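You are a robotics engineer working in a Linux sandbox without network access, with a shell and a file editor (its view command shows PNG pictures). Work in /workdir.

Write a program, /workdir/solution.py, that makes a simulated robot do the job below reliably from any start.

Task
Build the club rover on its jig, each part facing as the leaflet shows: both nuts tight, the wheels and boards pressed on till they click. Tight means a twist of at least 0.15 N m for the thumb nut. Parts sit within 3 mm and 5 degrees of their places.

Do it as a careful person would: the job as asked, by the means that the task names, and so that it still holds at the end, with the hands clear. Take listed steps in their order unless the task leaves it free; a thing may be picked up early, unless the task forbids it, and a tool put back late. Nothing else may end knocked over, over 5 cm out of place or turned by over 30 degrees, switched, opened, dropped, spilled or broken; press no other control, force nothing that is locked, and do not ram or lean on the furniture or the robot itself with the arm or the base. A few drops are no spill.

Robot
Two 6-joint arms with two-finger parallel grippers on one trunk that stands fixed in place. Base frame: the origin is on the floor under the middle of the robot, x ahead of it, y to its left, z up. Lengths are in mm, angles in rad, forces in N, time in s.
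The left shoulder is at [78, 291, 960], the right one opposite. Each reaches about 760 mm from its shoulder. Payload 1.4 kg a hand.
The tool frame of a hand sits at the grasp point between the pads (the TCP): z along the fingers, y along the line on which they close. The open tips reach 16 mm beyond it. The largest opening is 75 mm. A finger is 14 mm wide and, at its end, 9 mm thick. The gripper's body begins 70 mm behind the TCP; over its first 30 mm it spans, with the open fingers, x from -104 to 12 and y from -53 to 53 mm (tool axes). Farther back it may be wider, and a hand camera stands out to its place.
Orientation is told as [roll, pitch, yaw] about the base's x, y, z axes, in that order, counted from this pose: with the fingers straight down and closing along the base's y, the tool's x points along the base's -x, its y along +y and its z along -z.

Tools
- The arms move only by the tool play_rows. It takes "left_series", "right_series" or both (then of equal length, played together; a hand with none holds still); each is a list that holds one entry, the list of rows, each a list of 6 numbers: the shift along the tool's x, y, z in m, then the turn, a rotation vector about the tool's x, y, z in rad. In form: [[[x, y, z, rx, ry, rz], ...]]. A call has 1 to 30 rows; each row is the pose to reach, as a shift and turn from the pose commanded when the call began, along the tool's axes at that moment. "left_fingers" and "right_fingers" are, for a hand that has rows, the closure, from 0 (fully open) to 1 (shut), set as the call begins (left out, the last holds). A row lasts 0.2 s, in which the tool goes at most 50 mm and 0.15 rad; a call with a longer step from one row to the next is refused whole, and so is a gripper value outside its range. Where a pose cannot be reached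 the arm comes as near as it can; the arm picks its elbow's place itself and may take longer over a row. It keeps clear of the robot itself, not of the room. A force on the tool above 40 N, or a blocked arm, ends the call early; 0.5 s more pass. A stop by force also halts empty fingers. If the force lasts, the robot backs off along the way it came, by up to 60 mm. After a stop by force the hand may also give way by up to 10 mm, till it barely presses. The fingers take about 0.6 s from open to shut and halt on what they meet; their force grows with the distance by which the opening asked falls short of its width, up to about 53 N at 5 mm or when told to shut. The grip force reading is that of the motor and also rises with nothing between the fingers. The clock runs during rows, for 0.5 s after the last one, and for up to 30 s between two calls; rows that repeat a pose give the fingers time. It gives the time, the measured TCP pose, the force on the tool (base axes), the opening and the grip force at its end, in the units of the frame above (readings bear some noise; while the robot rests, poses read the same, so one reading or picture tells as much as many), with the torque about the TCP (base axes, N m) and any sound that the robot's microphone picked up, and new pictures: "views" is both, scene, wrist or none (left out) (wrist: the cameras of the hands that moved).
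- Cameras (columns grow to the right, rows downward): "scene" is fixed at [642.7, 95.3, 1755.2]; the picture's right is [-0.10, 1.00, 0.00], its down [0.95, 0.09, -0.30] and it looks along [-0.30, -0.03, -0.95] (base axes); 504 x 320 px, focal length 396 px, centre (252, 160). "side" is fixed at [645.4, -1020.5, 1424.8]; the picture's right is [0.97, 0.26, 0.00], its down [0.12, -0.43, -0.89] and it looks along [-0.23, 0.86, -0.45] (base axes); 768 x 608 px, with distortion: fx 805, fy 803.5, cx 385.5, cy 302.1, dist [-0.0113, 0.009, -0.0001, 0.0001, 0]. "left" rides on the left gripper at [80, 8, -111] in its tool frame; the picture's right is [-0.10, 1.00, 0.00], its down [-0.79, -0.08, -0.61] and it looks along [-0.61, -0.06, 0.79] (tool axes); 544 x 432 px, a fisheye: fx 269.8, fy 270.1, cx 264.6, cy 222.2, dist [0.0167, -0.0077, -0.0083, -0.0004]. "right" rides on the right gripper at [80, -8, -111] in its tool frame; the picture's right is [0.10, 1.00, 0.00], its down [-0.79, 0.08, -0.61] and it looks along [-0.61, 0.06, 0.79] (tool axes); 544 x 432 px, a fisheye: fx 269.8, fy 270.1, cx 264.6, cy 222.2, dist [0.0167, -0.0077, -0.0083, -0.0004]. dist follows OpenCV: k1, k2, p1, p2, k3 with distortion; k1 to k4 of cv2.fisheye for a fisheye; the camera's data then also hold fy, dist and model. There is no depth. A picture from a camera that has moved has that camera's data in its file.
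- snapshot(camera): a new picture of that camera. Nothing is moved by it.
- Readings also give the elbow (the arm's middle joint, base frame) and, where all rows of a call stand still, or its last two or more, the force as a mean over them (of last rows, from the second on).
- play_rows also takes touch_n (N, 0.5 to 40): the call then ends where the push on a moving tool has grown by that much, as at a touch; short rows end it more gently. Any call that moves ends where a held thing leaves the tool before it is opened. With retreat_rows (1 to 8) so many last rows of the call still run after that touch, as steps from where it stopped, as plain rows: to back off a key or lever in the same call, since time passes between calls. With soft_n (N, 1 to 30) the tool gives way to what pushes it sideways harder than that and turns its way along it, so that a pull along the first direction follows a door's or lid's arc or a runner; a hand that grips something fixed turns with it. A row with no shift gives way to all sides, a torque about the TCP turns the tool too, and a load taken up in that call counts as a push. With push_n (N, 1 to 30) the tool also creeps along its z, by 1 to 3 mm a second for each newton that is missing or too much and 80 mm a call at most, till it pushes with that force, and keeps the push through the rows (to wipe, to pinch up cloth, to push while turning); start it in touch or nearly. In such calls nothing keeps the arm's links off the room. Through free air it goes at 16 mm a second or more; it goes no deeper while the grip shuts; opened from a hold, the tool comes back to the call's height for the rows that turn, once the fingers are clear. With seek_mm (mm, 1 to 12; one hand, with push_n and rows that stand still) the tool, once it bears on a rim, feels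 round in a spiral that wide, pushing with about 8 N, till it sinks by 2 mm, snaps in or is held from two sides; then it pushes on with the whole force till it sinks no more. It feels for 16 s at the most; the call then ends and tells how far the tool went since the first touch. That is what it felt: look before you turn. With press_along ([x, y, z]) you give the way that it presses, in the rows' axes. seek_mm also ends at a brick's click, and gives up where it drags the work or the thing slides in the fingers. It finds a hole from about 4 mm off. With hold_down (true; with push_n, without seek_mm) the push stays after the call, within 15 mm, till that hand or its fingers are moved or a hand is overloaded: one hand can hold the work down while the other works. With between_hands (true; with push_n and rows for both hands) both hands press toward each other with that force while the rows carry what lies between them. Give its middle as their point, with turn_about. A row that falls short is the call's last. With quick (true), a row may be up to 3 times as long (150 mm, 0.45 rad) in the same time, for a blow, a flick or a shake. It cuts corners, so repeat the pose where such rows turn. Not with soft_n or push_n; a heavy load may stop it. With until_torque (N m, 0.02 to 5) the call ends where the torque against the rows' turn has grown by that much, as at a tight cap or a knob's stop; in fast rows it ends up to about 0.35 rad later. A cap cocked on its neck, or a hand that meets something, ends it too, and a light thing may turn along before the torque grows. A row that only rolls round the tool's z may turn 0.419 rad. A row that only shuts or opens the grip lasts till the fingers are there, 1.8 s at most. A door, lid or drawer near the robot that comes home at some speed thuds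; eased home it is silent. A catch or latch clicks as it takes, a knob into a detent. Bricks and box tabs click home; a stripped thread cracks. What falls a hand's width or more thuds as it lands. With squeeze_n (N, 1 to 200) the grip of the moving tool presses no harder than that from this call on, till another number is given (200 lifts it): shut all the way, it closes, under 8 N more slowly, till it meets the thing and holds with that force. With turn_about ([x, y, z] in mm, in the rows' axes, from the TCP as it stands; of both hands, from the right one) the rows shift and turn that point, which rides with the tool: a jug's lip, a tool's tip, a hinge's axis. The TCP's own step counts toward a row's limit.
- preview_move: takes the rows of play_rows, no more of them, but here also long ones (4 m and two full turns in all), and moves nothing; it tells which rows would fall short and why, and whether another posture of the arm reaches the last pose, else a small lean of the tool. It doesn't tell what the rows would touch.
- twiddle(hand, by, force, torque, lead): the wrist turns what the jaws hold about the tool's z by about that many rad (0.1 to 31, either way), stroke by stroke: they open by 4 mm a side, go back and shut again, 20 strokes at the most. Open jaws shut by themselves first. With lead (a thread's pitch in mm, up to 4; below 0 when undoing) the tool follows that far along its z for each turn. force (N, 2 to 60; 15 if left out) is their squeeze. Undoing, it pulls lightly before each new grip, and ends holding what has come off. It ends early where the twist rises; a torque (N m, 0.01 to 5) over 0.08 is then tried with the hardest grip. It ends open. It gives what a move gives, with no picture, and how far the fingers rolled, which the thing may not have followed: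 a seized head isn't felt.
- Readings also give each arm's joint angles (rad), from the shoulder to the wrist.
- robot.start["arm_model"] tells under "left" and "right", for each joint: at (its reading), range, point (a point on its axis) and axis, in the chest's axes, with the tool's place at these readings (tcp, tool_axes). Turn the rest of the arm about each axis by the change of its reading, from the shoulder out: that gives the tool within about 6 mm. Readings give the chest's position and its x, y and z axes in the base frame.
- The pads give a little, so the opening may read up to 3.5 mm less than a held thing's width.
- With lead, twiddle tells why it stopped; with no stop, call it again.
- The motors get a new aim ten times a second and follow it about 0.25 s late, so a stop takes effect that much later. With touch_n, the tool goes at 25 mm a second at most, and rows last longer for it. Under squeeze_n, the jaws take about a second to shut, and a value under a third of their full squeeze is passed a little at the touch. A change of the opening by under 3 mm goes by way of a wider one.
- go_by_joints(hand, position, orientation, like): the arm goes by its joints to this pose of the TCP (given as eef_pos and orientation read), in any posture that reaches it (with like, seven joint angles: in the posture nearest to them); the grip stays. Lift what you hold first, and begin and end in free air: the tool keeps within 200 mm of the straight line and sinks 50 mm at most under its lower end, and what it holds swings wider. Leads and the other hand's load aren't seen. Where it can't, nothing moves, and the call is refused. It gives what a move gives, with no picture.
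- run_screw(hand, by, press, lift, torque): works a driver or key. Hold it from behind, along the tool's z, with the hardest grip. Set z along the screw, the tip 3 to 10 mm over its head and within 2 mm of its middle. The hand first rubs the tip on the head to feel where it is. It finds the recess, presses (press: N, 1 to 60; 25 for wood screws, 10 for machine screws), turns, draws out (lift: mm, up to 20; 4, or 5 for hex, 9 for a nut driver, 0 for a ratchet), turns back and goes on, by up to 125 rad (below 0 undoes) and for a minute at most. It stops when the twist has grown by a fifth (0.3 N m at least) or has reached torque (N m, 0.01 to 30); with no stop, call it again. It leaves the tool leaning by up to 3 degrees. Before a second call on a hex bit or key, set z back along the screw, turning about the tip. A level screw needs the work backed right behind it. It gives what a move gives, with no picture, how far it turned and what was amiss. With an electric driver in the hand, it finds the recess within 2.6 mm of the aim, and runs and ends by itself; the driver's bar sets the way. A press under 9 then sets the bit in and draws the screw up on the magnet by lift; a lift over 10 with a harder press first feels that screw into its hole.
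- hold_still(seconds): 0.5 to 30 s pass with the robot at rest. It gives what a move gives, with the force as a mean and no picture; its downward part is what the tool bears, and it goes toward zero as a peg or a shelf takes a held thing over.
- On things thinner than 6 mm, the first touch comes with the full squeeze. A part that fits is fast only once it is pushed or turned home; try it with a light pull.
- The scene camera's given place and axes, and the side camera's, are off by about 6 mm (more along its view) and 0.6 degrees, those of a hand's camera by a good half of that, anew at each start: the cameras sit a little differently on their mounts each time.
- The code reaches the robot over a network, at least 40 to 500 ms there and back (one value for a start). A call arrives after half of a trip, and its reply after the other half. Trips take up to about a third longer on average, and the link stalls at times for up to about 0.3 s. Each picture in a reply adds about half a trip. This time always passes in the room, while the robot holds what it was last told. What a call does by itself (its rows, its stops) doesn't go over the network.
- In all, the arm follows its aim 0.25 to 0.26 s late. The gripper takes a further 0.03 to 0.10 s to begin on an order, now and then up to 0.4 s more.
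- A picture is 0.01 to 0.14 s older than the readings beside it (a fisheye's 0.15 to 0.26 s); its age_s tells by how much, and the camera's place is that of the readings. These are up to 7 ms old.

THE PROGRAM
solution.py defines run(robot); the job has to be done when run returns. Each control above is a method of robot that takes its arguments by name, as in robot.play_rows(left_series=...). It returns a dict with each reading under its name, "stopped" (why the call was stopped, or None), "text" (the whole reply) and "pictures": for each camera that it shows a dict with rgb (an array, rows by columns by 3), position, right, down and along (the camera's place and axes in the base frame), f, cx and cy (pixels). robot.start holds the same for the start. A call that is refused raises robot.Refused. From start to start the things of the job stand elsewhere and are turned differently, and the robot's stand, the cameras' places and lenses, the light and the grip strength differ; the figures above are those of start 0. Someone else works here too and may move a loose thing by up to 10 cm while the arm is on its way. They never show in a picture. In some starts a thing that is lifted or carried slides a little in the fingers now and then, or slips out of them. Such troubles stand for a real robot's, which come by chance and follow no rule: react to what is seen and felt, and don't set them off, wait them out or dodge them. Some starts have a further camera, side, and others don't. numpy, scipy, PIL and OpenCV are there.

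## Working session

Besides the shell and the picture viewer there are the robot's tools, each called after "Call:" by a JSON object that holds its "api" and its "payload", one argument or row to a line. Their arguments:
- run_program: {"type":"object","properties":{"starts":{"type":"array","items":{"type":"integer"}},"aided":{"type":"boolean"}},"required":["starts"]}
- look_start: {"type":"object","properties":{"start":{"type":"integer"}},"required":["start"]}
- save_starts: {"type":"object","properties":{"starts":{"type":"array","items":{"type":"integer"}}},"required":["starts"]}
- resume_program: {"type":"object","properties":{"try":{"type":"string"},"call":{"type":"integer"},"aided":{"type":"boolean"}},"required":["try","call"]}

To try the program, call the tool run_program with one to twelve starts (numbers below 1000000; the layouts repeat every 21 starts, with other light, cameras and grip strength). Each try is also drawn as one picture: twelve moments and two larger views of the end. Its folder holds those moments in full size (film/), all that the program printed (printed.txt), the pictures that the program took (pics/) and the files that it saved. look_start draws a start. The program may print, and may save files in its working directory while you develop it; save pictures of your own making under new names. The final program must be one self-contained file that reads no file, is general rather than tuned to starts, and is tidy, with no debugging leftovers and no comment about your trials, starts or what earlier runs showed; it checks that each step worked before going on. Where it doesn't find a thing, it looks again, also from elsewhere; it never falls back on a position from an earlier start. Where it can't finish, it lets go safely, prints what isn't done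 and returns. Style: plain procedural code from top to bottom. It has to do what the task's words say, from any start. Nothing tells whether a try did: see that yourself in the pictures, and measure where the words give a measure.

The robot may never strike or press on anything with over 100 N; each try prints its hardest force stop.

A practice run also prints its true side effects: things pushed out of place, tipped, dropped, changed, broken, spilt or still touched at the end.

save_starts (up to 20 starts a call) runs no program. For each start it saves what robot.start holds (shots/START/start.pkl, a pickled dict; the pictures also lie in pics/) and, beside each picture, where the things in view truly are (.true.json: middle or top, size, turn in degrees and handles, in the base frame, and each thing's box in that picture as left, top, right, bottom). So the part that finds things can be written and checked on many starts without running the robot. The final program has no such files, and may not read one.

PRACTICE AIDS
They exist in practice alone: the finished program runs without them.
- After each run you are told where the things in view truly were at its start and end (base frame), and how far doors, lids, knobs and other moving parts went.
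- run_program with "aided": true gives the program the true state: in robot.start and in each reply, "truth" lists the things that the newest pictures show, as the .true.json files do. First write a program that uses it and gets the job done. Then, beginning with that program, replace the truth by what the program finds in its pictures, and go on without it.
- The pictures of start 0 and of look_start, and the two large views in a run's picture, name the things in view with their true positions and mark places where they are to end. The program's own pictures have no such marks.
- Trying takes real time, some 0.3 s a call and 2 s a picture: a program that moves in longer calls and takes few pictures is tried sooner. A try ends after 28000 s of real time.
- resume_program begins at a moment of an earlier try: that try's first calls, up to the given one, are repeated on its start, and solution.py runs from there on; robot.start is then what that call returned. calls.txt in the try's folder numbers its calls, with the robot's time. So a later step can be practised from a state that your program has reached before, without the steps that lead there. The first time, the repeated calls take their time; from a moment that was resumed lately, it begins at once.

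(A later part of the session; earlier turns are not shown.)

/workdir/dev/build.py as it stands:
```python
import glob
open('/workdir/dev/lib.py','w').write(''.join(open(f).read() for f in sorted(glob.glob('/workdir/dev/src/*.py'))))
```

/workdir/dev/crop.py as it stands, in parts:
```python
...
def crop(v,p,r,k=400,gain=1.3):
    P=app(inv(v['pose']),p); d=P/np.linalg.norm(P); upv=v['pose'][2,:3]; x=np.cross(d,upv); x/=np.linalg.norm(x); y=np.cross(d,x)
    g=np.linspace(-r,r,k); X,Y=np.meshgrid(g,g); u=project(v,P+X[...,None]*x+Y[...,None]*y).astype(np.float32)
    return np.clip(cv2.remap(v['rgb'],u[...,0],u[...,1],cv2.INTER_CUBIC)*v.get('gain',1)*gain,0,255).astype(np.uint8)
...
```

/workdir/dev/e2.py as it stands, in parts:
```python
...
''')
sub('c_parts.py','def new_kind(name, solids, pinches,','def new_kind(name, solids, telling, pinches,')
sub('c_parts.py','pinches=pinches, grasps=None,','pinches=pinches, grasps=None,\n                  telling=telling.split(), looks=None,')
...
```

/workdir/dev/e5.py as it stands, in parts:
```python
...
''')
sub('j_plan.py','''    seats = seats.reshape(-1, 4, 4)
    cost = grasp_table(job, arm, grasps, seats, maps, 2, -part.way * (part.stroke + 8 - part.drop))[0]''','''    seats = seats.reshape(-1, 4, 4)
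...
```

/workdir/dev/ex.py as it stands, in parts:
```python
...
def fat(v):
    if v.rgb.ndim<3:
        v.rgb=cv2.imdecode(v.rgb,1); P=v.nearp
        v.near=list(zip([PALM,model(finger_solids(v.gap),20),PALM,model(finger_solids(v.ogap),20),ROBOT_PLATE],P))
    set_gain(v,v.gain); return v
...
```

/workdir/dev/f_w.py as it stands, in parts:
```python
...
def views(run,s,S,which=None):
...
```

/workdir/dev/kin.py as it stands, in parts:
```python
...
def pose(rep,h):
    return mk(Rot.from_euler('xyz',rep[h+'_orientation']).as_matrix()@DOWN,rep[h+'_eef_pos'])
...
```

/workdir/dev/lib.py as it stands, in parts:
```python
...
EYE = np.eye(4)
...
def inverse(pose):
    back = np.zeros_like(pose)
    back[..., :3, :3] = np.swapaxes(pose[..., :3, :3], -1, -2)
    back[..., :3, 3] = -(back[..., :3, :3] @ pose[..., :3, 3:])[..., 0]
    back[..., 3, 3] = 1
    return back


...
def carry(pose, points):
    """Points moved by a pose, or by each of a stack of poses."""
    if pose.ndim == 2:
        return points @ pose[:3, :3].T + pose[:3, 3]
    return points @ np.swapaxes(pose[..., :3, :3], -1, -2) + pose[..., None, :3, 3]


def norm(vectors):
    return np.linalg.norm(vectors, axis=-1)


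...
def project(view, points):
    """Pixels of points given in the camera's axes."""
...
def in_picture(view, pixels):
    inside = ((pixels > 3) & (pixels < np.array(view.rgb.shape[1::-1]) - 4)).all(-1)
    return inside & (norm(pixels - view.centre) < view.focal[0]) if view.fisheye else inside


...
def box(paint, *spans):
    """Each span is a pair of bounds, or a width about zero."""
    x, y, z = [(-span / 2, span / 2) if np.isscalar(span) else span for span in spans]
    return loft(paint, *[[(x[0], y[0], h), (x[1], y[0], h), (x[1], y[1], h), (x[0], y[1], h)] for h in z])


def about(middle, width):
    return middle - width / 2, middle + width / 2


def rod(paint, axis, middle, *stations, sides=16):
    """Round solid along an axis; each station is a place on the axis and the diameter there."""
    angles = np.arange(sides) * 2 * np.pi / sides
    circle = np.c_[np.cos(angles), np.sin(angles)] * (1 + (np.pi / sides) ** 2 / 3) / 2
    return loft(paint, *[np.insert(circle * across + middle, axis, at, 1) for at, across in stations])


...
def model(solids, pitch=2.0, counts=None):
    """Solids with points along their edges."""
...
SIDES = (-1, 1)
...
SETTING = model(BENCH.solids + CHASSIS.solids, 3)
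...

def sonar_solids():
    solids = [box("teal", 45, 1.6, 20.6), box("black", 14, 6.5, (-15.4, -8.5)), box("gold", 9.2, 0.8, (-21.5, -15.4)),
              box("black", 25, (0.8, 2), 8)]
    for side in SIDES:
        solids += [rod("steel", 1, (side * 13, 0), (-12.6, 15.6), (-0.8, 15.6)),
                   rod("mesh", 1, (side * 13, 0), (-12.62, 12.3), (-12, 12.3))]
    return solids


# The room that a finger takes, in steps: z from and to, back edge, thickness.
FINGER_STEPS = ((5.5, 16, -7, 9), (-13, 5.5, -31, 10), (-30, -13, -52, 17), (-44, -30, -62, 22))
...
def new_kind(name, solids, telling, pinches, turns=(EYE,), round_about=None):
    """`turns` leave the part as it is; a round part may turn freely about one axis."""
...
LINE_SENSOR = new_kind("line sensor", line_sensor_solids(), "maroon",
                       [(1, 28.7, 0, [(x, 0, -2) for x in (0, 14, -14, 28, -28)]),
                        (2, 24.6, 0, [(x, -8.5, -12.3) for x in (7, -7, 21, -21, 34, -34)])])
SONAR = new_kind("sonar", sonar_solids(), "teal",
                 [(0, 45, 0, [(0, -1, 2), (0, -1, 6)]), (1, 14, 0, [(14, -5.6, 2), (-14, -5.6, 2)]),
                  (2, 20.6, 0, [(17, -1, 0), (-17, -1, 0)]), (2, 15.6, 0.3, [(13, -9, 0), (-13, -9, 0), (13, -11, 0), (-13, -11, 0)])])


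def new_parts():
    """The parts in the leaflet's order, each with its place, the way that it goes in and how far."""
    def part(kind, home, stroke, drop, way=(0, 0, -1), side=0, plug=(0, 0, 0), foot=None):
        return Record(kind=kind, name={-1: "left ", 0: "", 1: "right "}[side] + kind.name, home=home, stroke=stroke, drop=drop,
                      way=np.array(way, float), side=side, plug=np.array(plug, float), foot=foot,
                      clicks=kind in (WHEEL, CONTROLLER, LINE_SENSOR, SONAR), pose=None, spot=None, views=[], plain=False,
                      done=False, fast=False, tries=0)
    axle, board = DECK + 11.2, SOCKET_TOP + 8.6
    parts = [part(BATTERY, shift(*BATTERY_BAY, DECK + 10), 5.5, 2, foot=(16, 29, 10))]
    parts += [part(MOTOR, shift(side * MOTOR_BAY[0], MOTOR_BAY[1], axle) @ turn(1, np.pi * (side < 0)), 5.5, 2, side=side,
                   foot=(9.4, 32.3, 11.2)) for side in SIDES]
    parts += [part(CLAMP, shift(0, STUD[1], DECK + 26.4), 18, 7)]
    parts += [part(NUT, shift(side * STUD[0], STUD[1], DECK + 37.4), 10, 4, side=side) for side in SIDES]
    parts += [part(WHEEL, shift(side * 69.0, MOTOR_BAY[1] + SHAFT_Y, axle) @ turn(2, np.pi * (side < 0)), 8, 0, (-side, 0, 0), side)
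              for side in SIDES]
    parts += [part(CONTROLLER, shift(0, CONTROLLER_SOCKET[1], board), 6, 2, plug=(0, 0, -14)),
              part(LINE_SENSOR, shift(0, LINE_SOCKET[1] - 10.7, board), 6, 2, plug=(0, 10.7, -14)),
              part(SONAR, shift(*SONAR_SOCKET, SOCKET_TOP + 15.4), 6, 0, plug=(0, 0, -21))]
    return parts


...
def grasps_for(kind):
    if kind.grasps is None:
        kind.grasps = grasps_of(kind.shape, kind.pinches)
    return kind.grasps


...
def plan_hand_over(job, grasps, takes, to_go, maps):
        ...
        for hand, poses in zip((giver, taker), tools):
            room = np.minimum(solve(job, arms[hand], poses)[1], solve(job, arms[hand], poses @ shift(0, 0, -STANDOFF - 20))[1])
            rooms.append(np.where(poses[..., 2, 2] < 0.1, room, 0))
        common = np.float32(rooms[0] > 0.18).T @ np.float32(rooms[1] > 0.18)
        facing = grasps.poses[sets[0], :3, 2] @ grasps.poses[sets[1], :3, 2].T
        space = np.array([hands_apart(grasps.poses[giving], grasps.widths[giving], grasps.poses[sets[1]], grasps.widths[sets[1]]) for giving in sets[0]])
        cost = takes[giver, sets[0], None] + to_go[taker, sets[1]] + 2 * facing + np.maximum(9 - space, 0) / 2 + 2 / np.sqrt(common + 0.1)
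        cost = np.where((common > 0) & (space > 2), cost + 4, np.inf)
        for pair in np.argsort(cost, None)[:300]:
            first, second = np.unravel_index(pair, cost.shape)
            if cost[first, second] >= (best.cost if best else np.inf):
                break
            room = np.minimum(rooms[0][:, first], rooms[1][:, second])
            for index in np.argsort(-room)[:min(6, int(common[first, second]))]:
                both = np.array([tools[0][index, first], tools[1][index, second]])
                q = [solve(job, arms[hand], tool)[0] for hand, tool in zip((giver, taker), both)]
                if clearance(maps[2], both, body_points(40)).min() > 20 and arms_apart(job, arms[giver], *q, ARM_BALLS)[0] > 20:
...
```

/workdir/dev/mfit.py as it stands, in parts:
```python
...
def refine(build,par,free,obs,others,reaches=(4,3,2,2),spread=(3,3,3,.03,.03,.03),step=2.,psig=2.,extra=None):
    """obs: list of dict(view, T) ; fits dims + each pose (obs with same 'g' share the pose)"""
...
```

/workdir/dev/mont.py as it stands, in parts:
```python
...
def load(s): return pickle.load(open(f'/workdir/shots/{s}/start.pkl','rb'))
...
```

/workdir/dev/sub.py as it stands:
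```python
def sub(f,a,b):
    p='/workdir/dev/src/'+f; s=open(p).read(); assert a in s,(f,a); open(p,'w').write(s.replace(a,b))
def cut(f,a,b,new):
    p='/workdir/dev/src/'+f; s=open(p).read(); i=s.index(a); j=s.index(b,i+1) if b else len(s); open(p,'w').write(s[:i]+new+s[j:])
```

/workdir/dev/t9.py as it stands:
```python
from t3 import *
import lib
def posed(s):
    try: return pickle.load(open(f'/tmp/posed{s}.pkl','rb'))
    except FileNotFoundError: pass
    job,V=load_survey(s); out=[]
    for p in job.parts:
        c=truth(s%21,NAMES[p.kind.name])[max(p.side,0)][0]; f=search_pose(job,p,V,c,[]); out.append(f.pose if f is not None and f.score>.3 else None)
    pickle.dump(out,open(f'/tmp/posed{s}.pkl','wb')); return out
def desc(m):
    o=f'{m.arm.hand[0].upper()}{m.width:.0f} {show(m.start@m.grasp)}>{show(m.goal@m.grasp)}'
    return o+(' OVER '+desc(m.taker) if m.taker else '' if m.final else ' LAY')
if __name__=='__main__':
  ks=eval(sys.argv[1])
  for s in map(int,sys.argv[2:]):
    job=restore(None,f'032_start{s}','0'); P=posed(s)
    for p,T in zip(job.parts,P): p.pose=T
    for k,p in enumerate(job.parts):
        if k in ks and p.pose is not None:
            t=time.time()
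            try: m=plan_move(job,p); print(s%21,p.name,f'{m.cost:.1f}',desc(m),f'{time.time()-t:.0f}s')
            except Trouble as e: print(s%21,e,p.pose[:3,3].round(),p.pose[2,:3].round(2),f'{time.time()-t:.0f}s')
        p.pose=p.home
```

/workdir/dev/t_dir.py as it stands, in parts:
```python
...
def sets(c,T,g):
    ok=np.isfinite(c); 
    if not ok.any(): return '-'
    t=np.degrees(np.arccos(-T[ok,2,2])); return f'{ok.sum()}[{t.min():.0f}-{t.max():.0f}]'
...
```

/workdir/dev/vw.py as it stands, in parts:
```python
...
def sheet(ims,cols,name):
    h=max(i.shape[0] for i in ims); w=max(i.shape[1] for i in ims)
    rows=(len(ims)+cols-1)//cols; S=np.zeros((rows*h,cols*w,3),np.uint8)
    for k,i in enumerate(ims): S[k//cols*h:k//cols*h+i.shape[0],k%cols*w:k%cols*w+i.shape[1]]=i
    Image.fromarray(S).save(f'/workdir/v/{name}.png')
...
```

View /workdir/v/a.png

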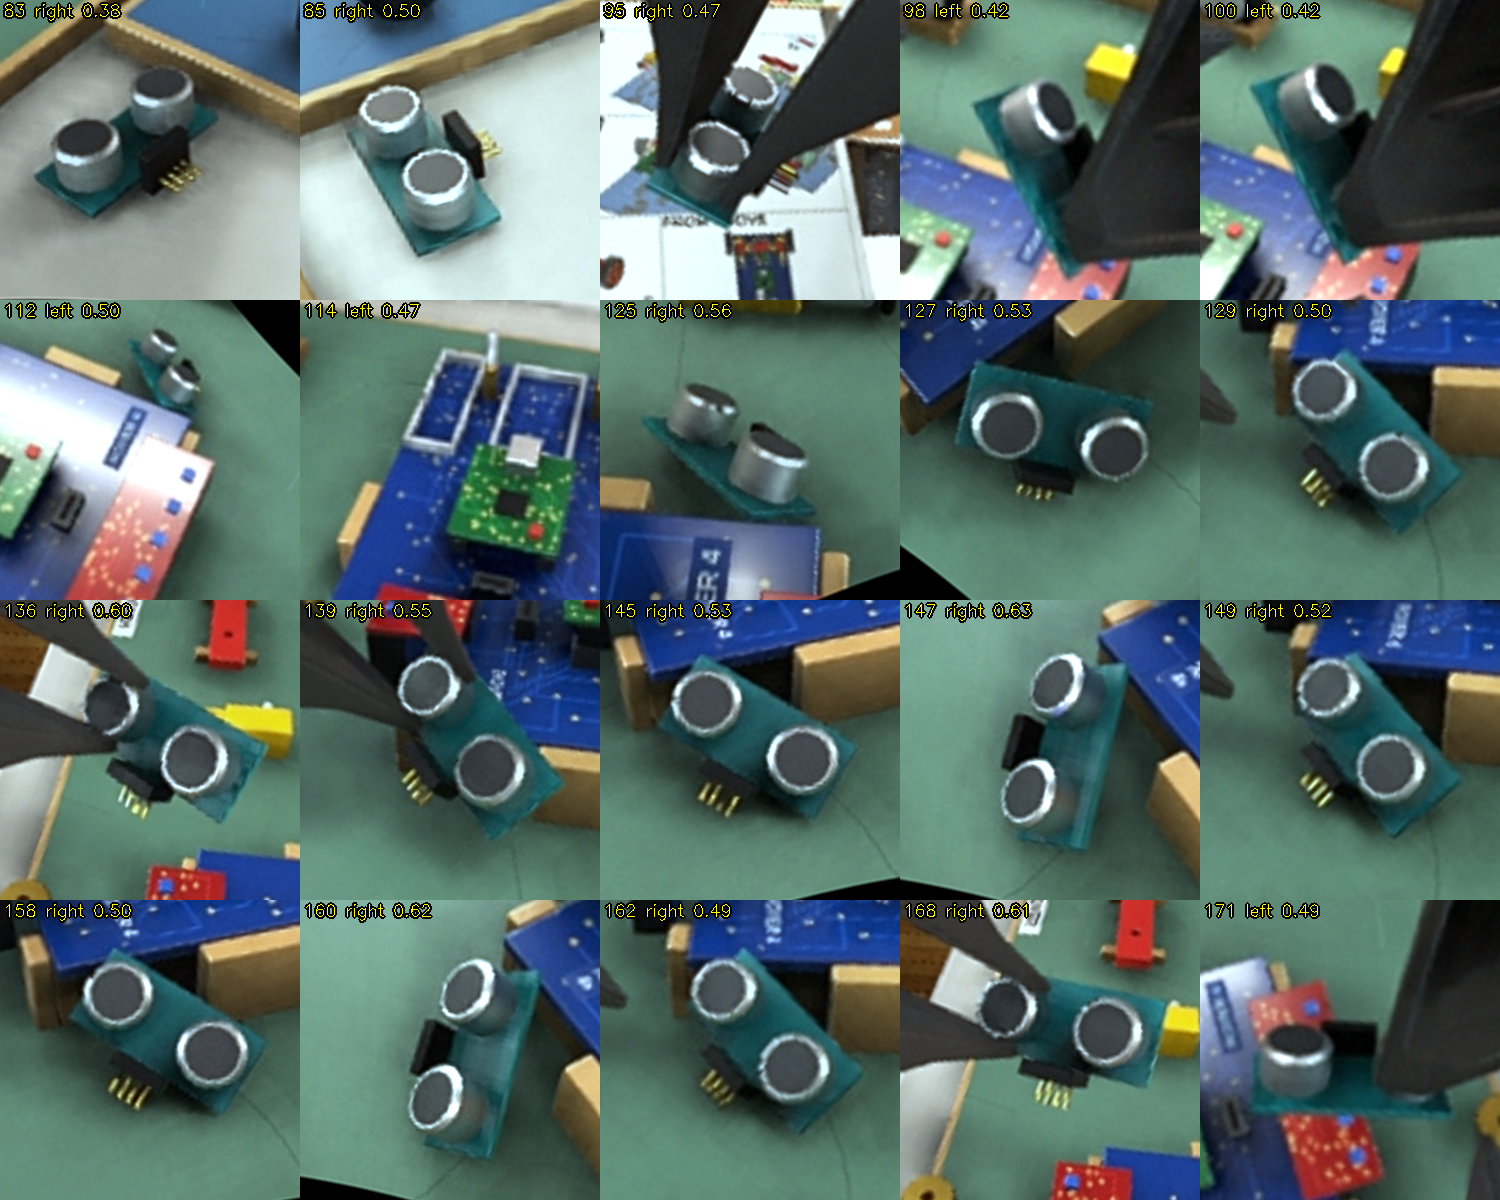

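```bash
cd /workdir/dev; export OMP_NUM_THREADS=1 OPENBLAS_NUM_THREADS=1; cat > t16.py <<'EOF'
from ex import *
V={v.call:fat(v) for v in pickle.load(open(f'/workdir/runs/035_start2/views.pkl','rb')) if v.call>72}
def build(p):
    s=[box("teal",p.w,1.6,p.h), box("black",p.hw,(p.hy0,p.hy1),(p.hz0,p.hz1)), box("gold",p.pw,about(p.py,0.8),(p.pz,p.hz0))]
    for side in SIDES: s+=[rod("steel",1,(side*p.cx,p.cz),(p.cy,p.cd),(-0.8,p.cd)), rod("mesh",1,(side*p.cx,p.cz),(p.cy-.02,p.md),(p.cy+.6,p.md))]
    return s
par=dict(w=45,h=20.6,hw=14,hy0=-8,hy1=0.8,hz0=-13.5,hz1=-10.3,pw=9.2,py=-3.5,pz=-20,cx=13,cz=0,cy=-12.6,cd=15.6,md=12.3)
obs=[]
for g,(calls,ref) in enumerate((((83,85),87),((125,127,129),131),((145,147,149),151),((158,160,162),164),((136,),136),((168,),168))):
    T=V[min(c for c in V if c>=ref)].parts[10][1]
    for c in calls: obs.append(Record(view=V[c],T=T,g=g,others=[(SETTING,EYE)]))
par=refine(build,par,list(par),obs,reaches=(6,4,3,2,2),step=1.,psig=3)
S=model(build(Record(**par)),1.)
sheet([crop(o.view,o.T[:3,3]-o.T[:3,2]*5,32,375,[(S,o.T)]) for o in obs[:12]],4,'a')
EOF
python3 t16.py
```

```text
rms 0.36 inl 0.61 w=45.1, h=21.1, hw=13.6, hy0=-8.0, hy1=3.6, hz0=-14.6, hz1=-10.6, pw=8.8, py=0.0, pz=-20.6, cx=13.1, cz=-0.0, cy=-11.7, cd=15.0, md=12.2
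```

View /workdir/v/a.png

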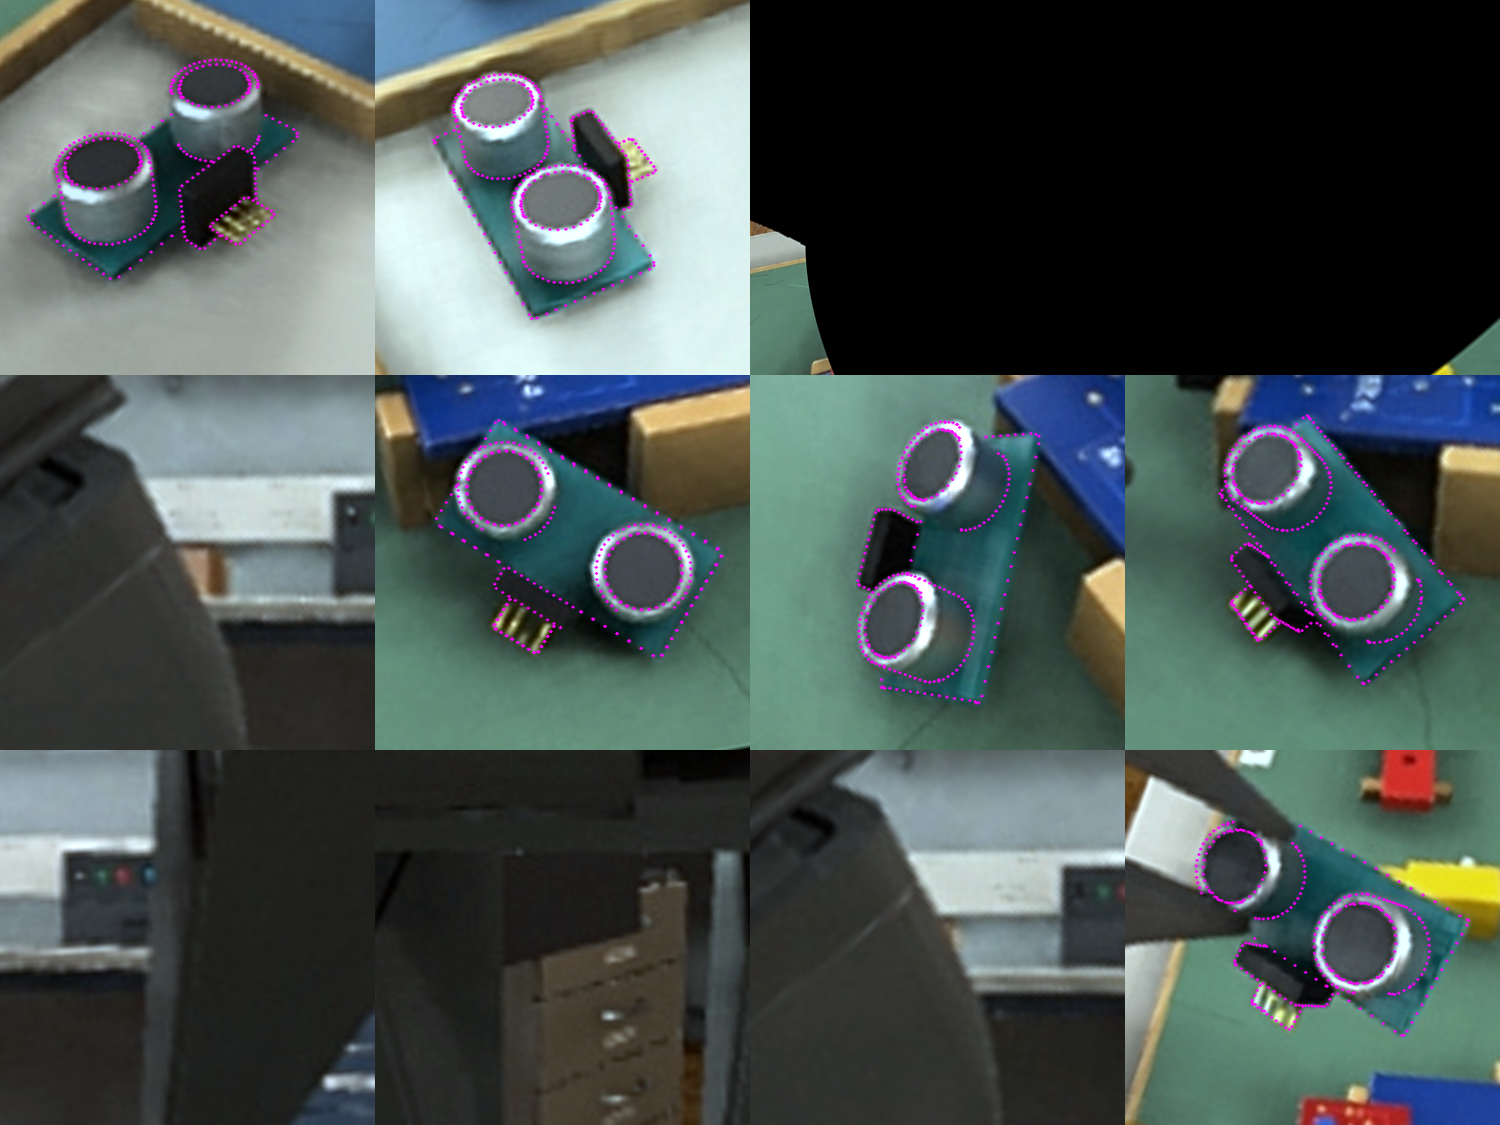

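```bash
cd /workdir/dev; export OMP_NUM_THREADS=1 OPENBLAS_NUM_THREADS=1; cat > t17.py <<'EOF'
from ex import *
def build(p):
    s=[box("teal",p.w,1.6,p.h), box("black",p.hw,(p.hy0,p.hy1),(p.hz0,p.hz1)), box("gold",p.pw,about(p.py,0.8),(p.pz,p.hz0))]
    for side in SIDES: s+=[rod("steel",1,(side*p.cx,p.cz),(p.cy,p.cd),(-0.8,p.cd)), rod("mesh",1,(side*p.cx,p.cz),(p.cy-.02,p.md),(p.cy+.6,p.md))]
    return s
par=dict(w=45.1, h=21.1, hw=13.6, hy0=-8.0, hy1=3.6, hz0=-14.6, hz1=-10.6, pw=8.8, py=0.0, pz=-20.6, cx=13.1, cz=-0.0, cy=-12, cd=15.5, md=12.2)
V={v.call:v for v in pickle.load(open(f'/workdir/runs/035_start2/views.pkl','rb'))}; obs=[]
for g,(calls,ref) in enumerate((((83,85),87),((125,127,129),129),((145,147,149),151),((158,160,162),162),((136,),136),((168,),168))):
    T=V[min(c for c in V if c>=ref)].parts[10][1]
    for c in calls: obs.append(Record(view=fat(V[c]),T=T,g=g,others=[(SETTING,EYE)]))
W=[v for v in pickle.load(open(f'/workdir/runs/035_start12/views.pkl','rb')) if v.parts[10][1] is not None and v.score>.4 and v.call<200]
T=W[0].parts[10][1]; W=[v for v in W if in_picture(fat(v),project(v,carry(inverse(v.pose),T[:3,3])))]
W=sorted(W,key=lambda v:norm(v.pose[:3,3]-T[:3,3]))[:6]; back=[Record(view=v,T=T,g=9+i,others=[(SETTING,EYE)]) for i,v in enumerate(W)]
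par=refine(build,par,list(par),obs+back,reaches=(5,4,3,2,2),step=1.,psig=3)
S=model(build(Record(**par)),1.)
sheet([crop(o.view,o.T[:3,3]-o.T[:3,2]*5,32,250,[(S,o.T)],only=only) for only in ([],None) for o in back],6,'a')
print(back[0].T[:3].round(2))
EOF
python3 t17.py
```

```text
rms 0.36 inl 0.6 w=45.2, h=21.1, hw=13.6, hy0=-8.0, hy1=3.5, hz0=-14.5, hz1=-10.6, pw=8.7, py=0.1, pz=-20.7, cx=13.1, cz=0.0, cy=-11.6, cd=15.1, md=12.2
[[  -0.97    0.02    0.25  138.07]
 [   0.25   -0.01    0.97 -117.77]
 [   0.02    1.      0.01  763.54]]
```

View /workdir/v/a.png

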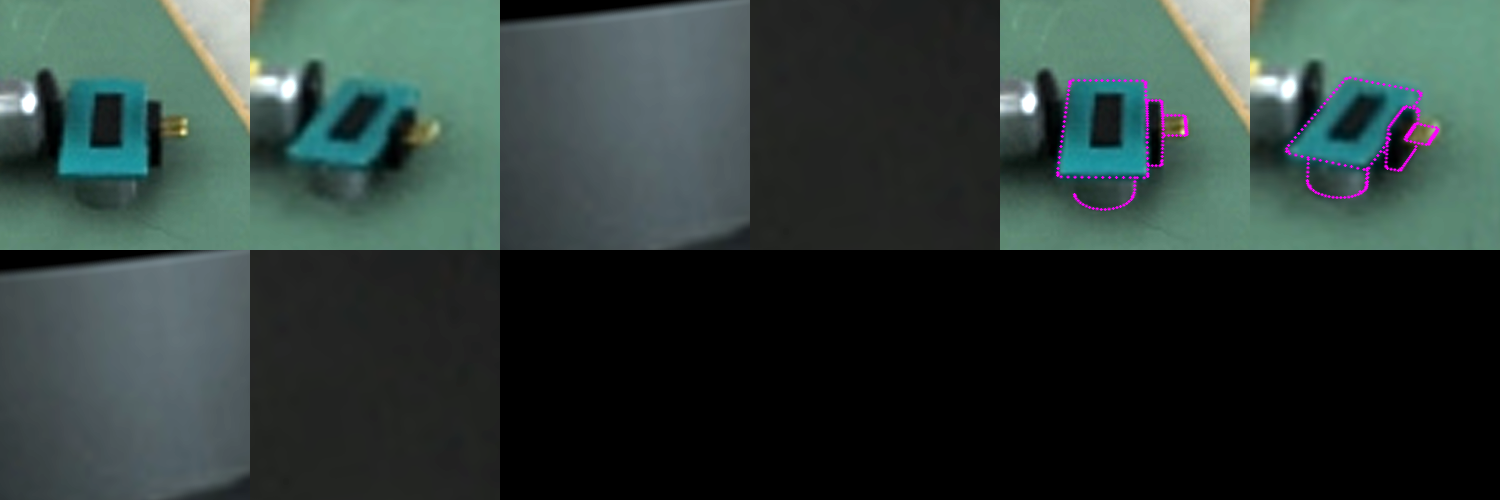

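```bash
cd /workdir/dev; export OMP_NUM_THREADS=1 OPENBLAS_NUM_THREADS=1; cat > e_tmp.py <<'EOF'
from sub import *
cut('c_parts.py','def sonar_solids','# The room that a finger','''def sonar_solids():
    solids = [box("teal", 45.1, 1.6, 21), box("black", 13.6, (-8, 3.5), (-14.6, -10.5)), box("gold", 8.8, 0.8, (-20.8, -14.6)),
              box("black", 26, (0.8, 1.1), 7)]
    for side in SIDES:
        solids += [rod("steel", 1, (side * 13.1, 0), (-12.5, 14.6), (-11.6, 15.8), (-0.8, 15.8)),
                   rod("mesh", 1, (side * 13.1, 0), (-12.52, 12.2), (-12, 12.2))]
    return solids


''')
sub('c_parts.py','(2, 24.6, 0, [(x, -8.5, -12.3) for x','(2, 27.5, 0.5, [(x, -8.5, -10.85) for x')
cut('c_parts.py','SONAR = new_kind','def new_parts','''SONAR = new_kind("sonar", sonar_solids(), "teal",
                 [(0, 45.1, 0, [(0, -1, 2), (0, -1, 6)]), (1, 13.4, 0, [(x, -5.8, z) for x in (15, -15) for z in (2, 5)]),
                  (2, 21, 0, [(x, -1, 0) for x in (17, -17, 20, -20)]), (2, 15.8, 0.3, [(x, y, 0) for x in (14, -14) for y in (-9, -11)])])


''')
sub('c_parts.py','SOCKET_TOP + 15.4), 6, 0, plug=(0, 0, -21))','SOCKET_TOP + 14.6), 6, 0, plug=(0, 0, -20.8))')
sub('j_plan.py','        for pair in np.argsort(cost, None)[:300]:','''        print("   sets", [len(s) for s in sets], (common > 0).sum(), (space > 2).sum(), np.isfinite(cost).sum(), np.unique(grasps.widths[sets[0]]), np.unique(grasps.widths[sets[1]]))  #dbg
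        for pair in np.argsort(cost, None)[:300]:''')
EOF
python3 e_tmp.py && python3 build.py && python3 -c "
from lib import *
for k in (LINE_SENSOR,SONAR):
    g=grasps_for(k); print(k.name,{float(w):int((g.widths==w).sum()) for w in np.unique(g.widths)},[(r.pose[2,:3].round(2),round(r.tipping)) for r in k.rests])
"; sed -i 's/    for p,T in zip(job.parts,P): p.pose=T$/    for p,T in zip(job.parts,P): p.pose=T\n    for p in job.parts:\n        if p.pose is not None: F=laid_flat(job,p,p.pose); p.pose=p.pose if F is None else F/' t9.py; timeout 500 python3 t9.py [10] 106 107 110 111 112 117
```

```text
line sensor {27.5: 2237, 28.7: 1790} [(array([0.  , 1.  , 0.02]), 54), (array([ 0.  , -0.58,  0.82]), 21), (array([0., 0., 1.]), 14), (array([-1.,  0.,  0.]), 12), (array([1., 0., 0.]), 12), (array([-0.,  0., -1.]), 4), (array([ 0.  ,  0.55, -0.83]), 3)]
sonar {13.4: 1024, 15.8: 54, 21.0: 574, 45.1: 864} [(array([ 0.  , -0.99, -0.13]), 55), (array([0., 1., 0.]), 38), (array([ 0.  ,  0.23, -0.97]), 23), (array([-0.99,  0.13,  0.  ]), 5), (array([0.99, 0.13, 0.  ]), 5)]
   sets [17, 53] 734 9 9 [21.  45.1] [13.4 45.1]
   pass [8.12 3.   0.28]
1 sonar 9.4 R21 cY t39@24>cY t49@-160 OVER L13 cX t59@102>cY t25@0 7s
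   sets [6, 39] 234 6 6 [15.8] [13.4 45.1]
   pass [ 6.5  23.    0.77]
2 sonar 8.9 R16 cX t45@79>cX t47@136 OVER L13 cZ t59@24>cY t10@0 3s
   sets [39, 30] 684 0 0 [21.  45.1] [13.4 45.1]
   pass None
5 no grasp leads from where the sonar lies to its place [335. -28. 763.] [0. 1. 0.] 4s
   sets [14, 51] 234 70 25 [21.] [13.4 45.1]
   pass [8.43 2.   0.42]
6 sonar 7.0 R21 cY t45@173>cZ t64@-152 OVER L13 cX t61@45>cY t50@180 4s
   sets [6, 53] 318 15 15 [21.] [13.4 45.1]
   pass [ 8.65 10.    0.66]
7 sonar 7.1 R21 cY t40@172>cZ t73@153 OVER L13 cX t38@21>cY t15@0 3s
   sets [12, 50] 216 0 0 [45.1] [13.4 45.1]
   sets [43, 33] 666 29 20 [21.  45.1] [13.4 45.1]
   pass [8.8  4.   0.36]
12 sonar 7.5 R21 cY t20@166>cX t75@84 OVER L13 cY t36@-10>cY t30@0 5s
```

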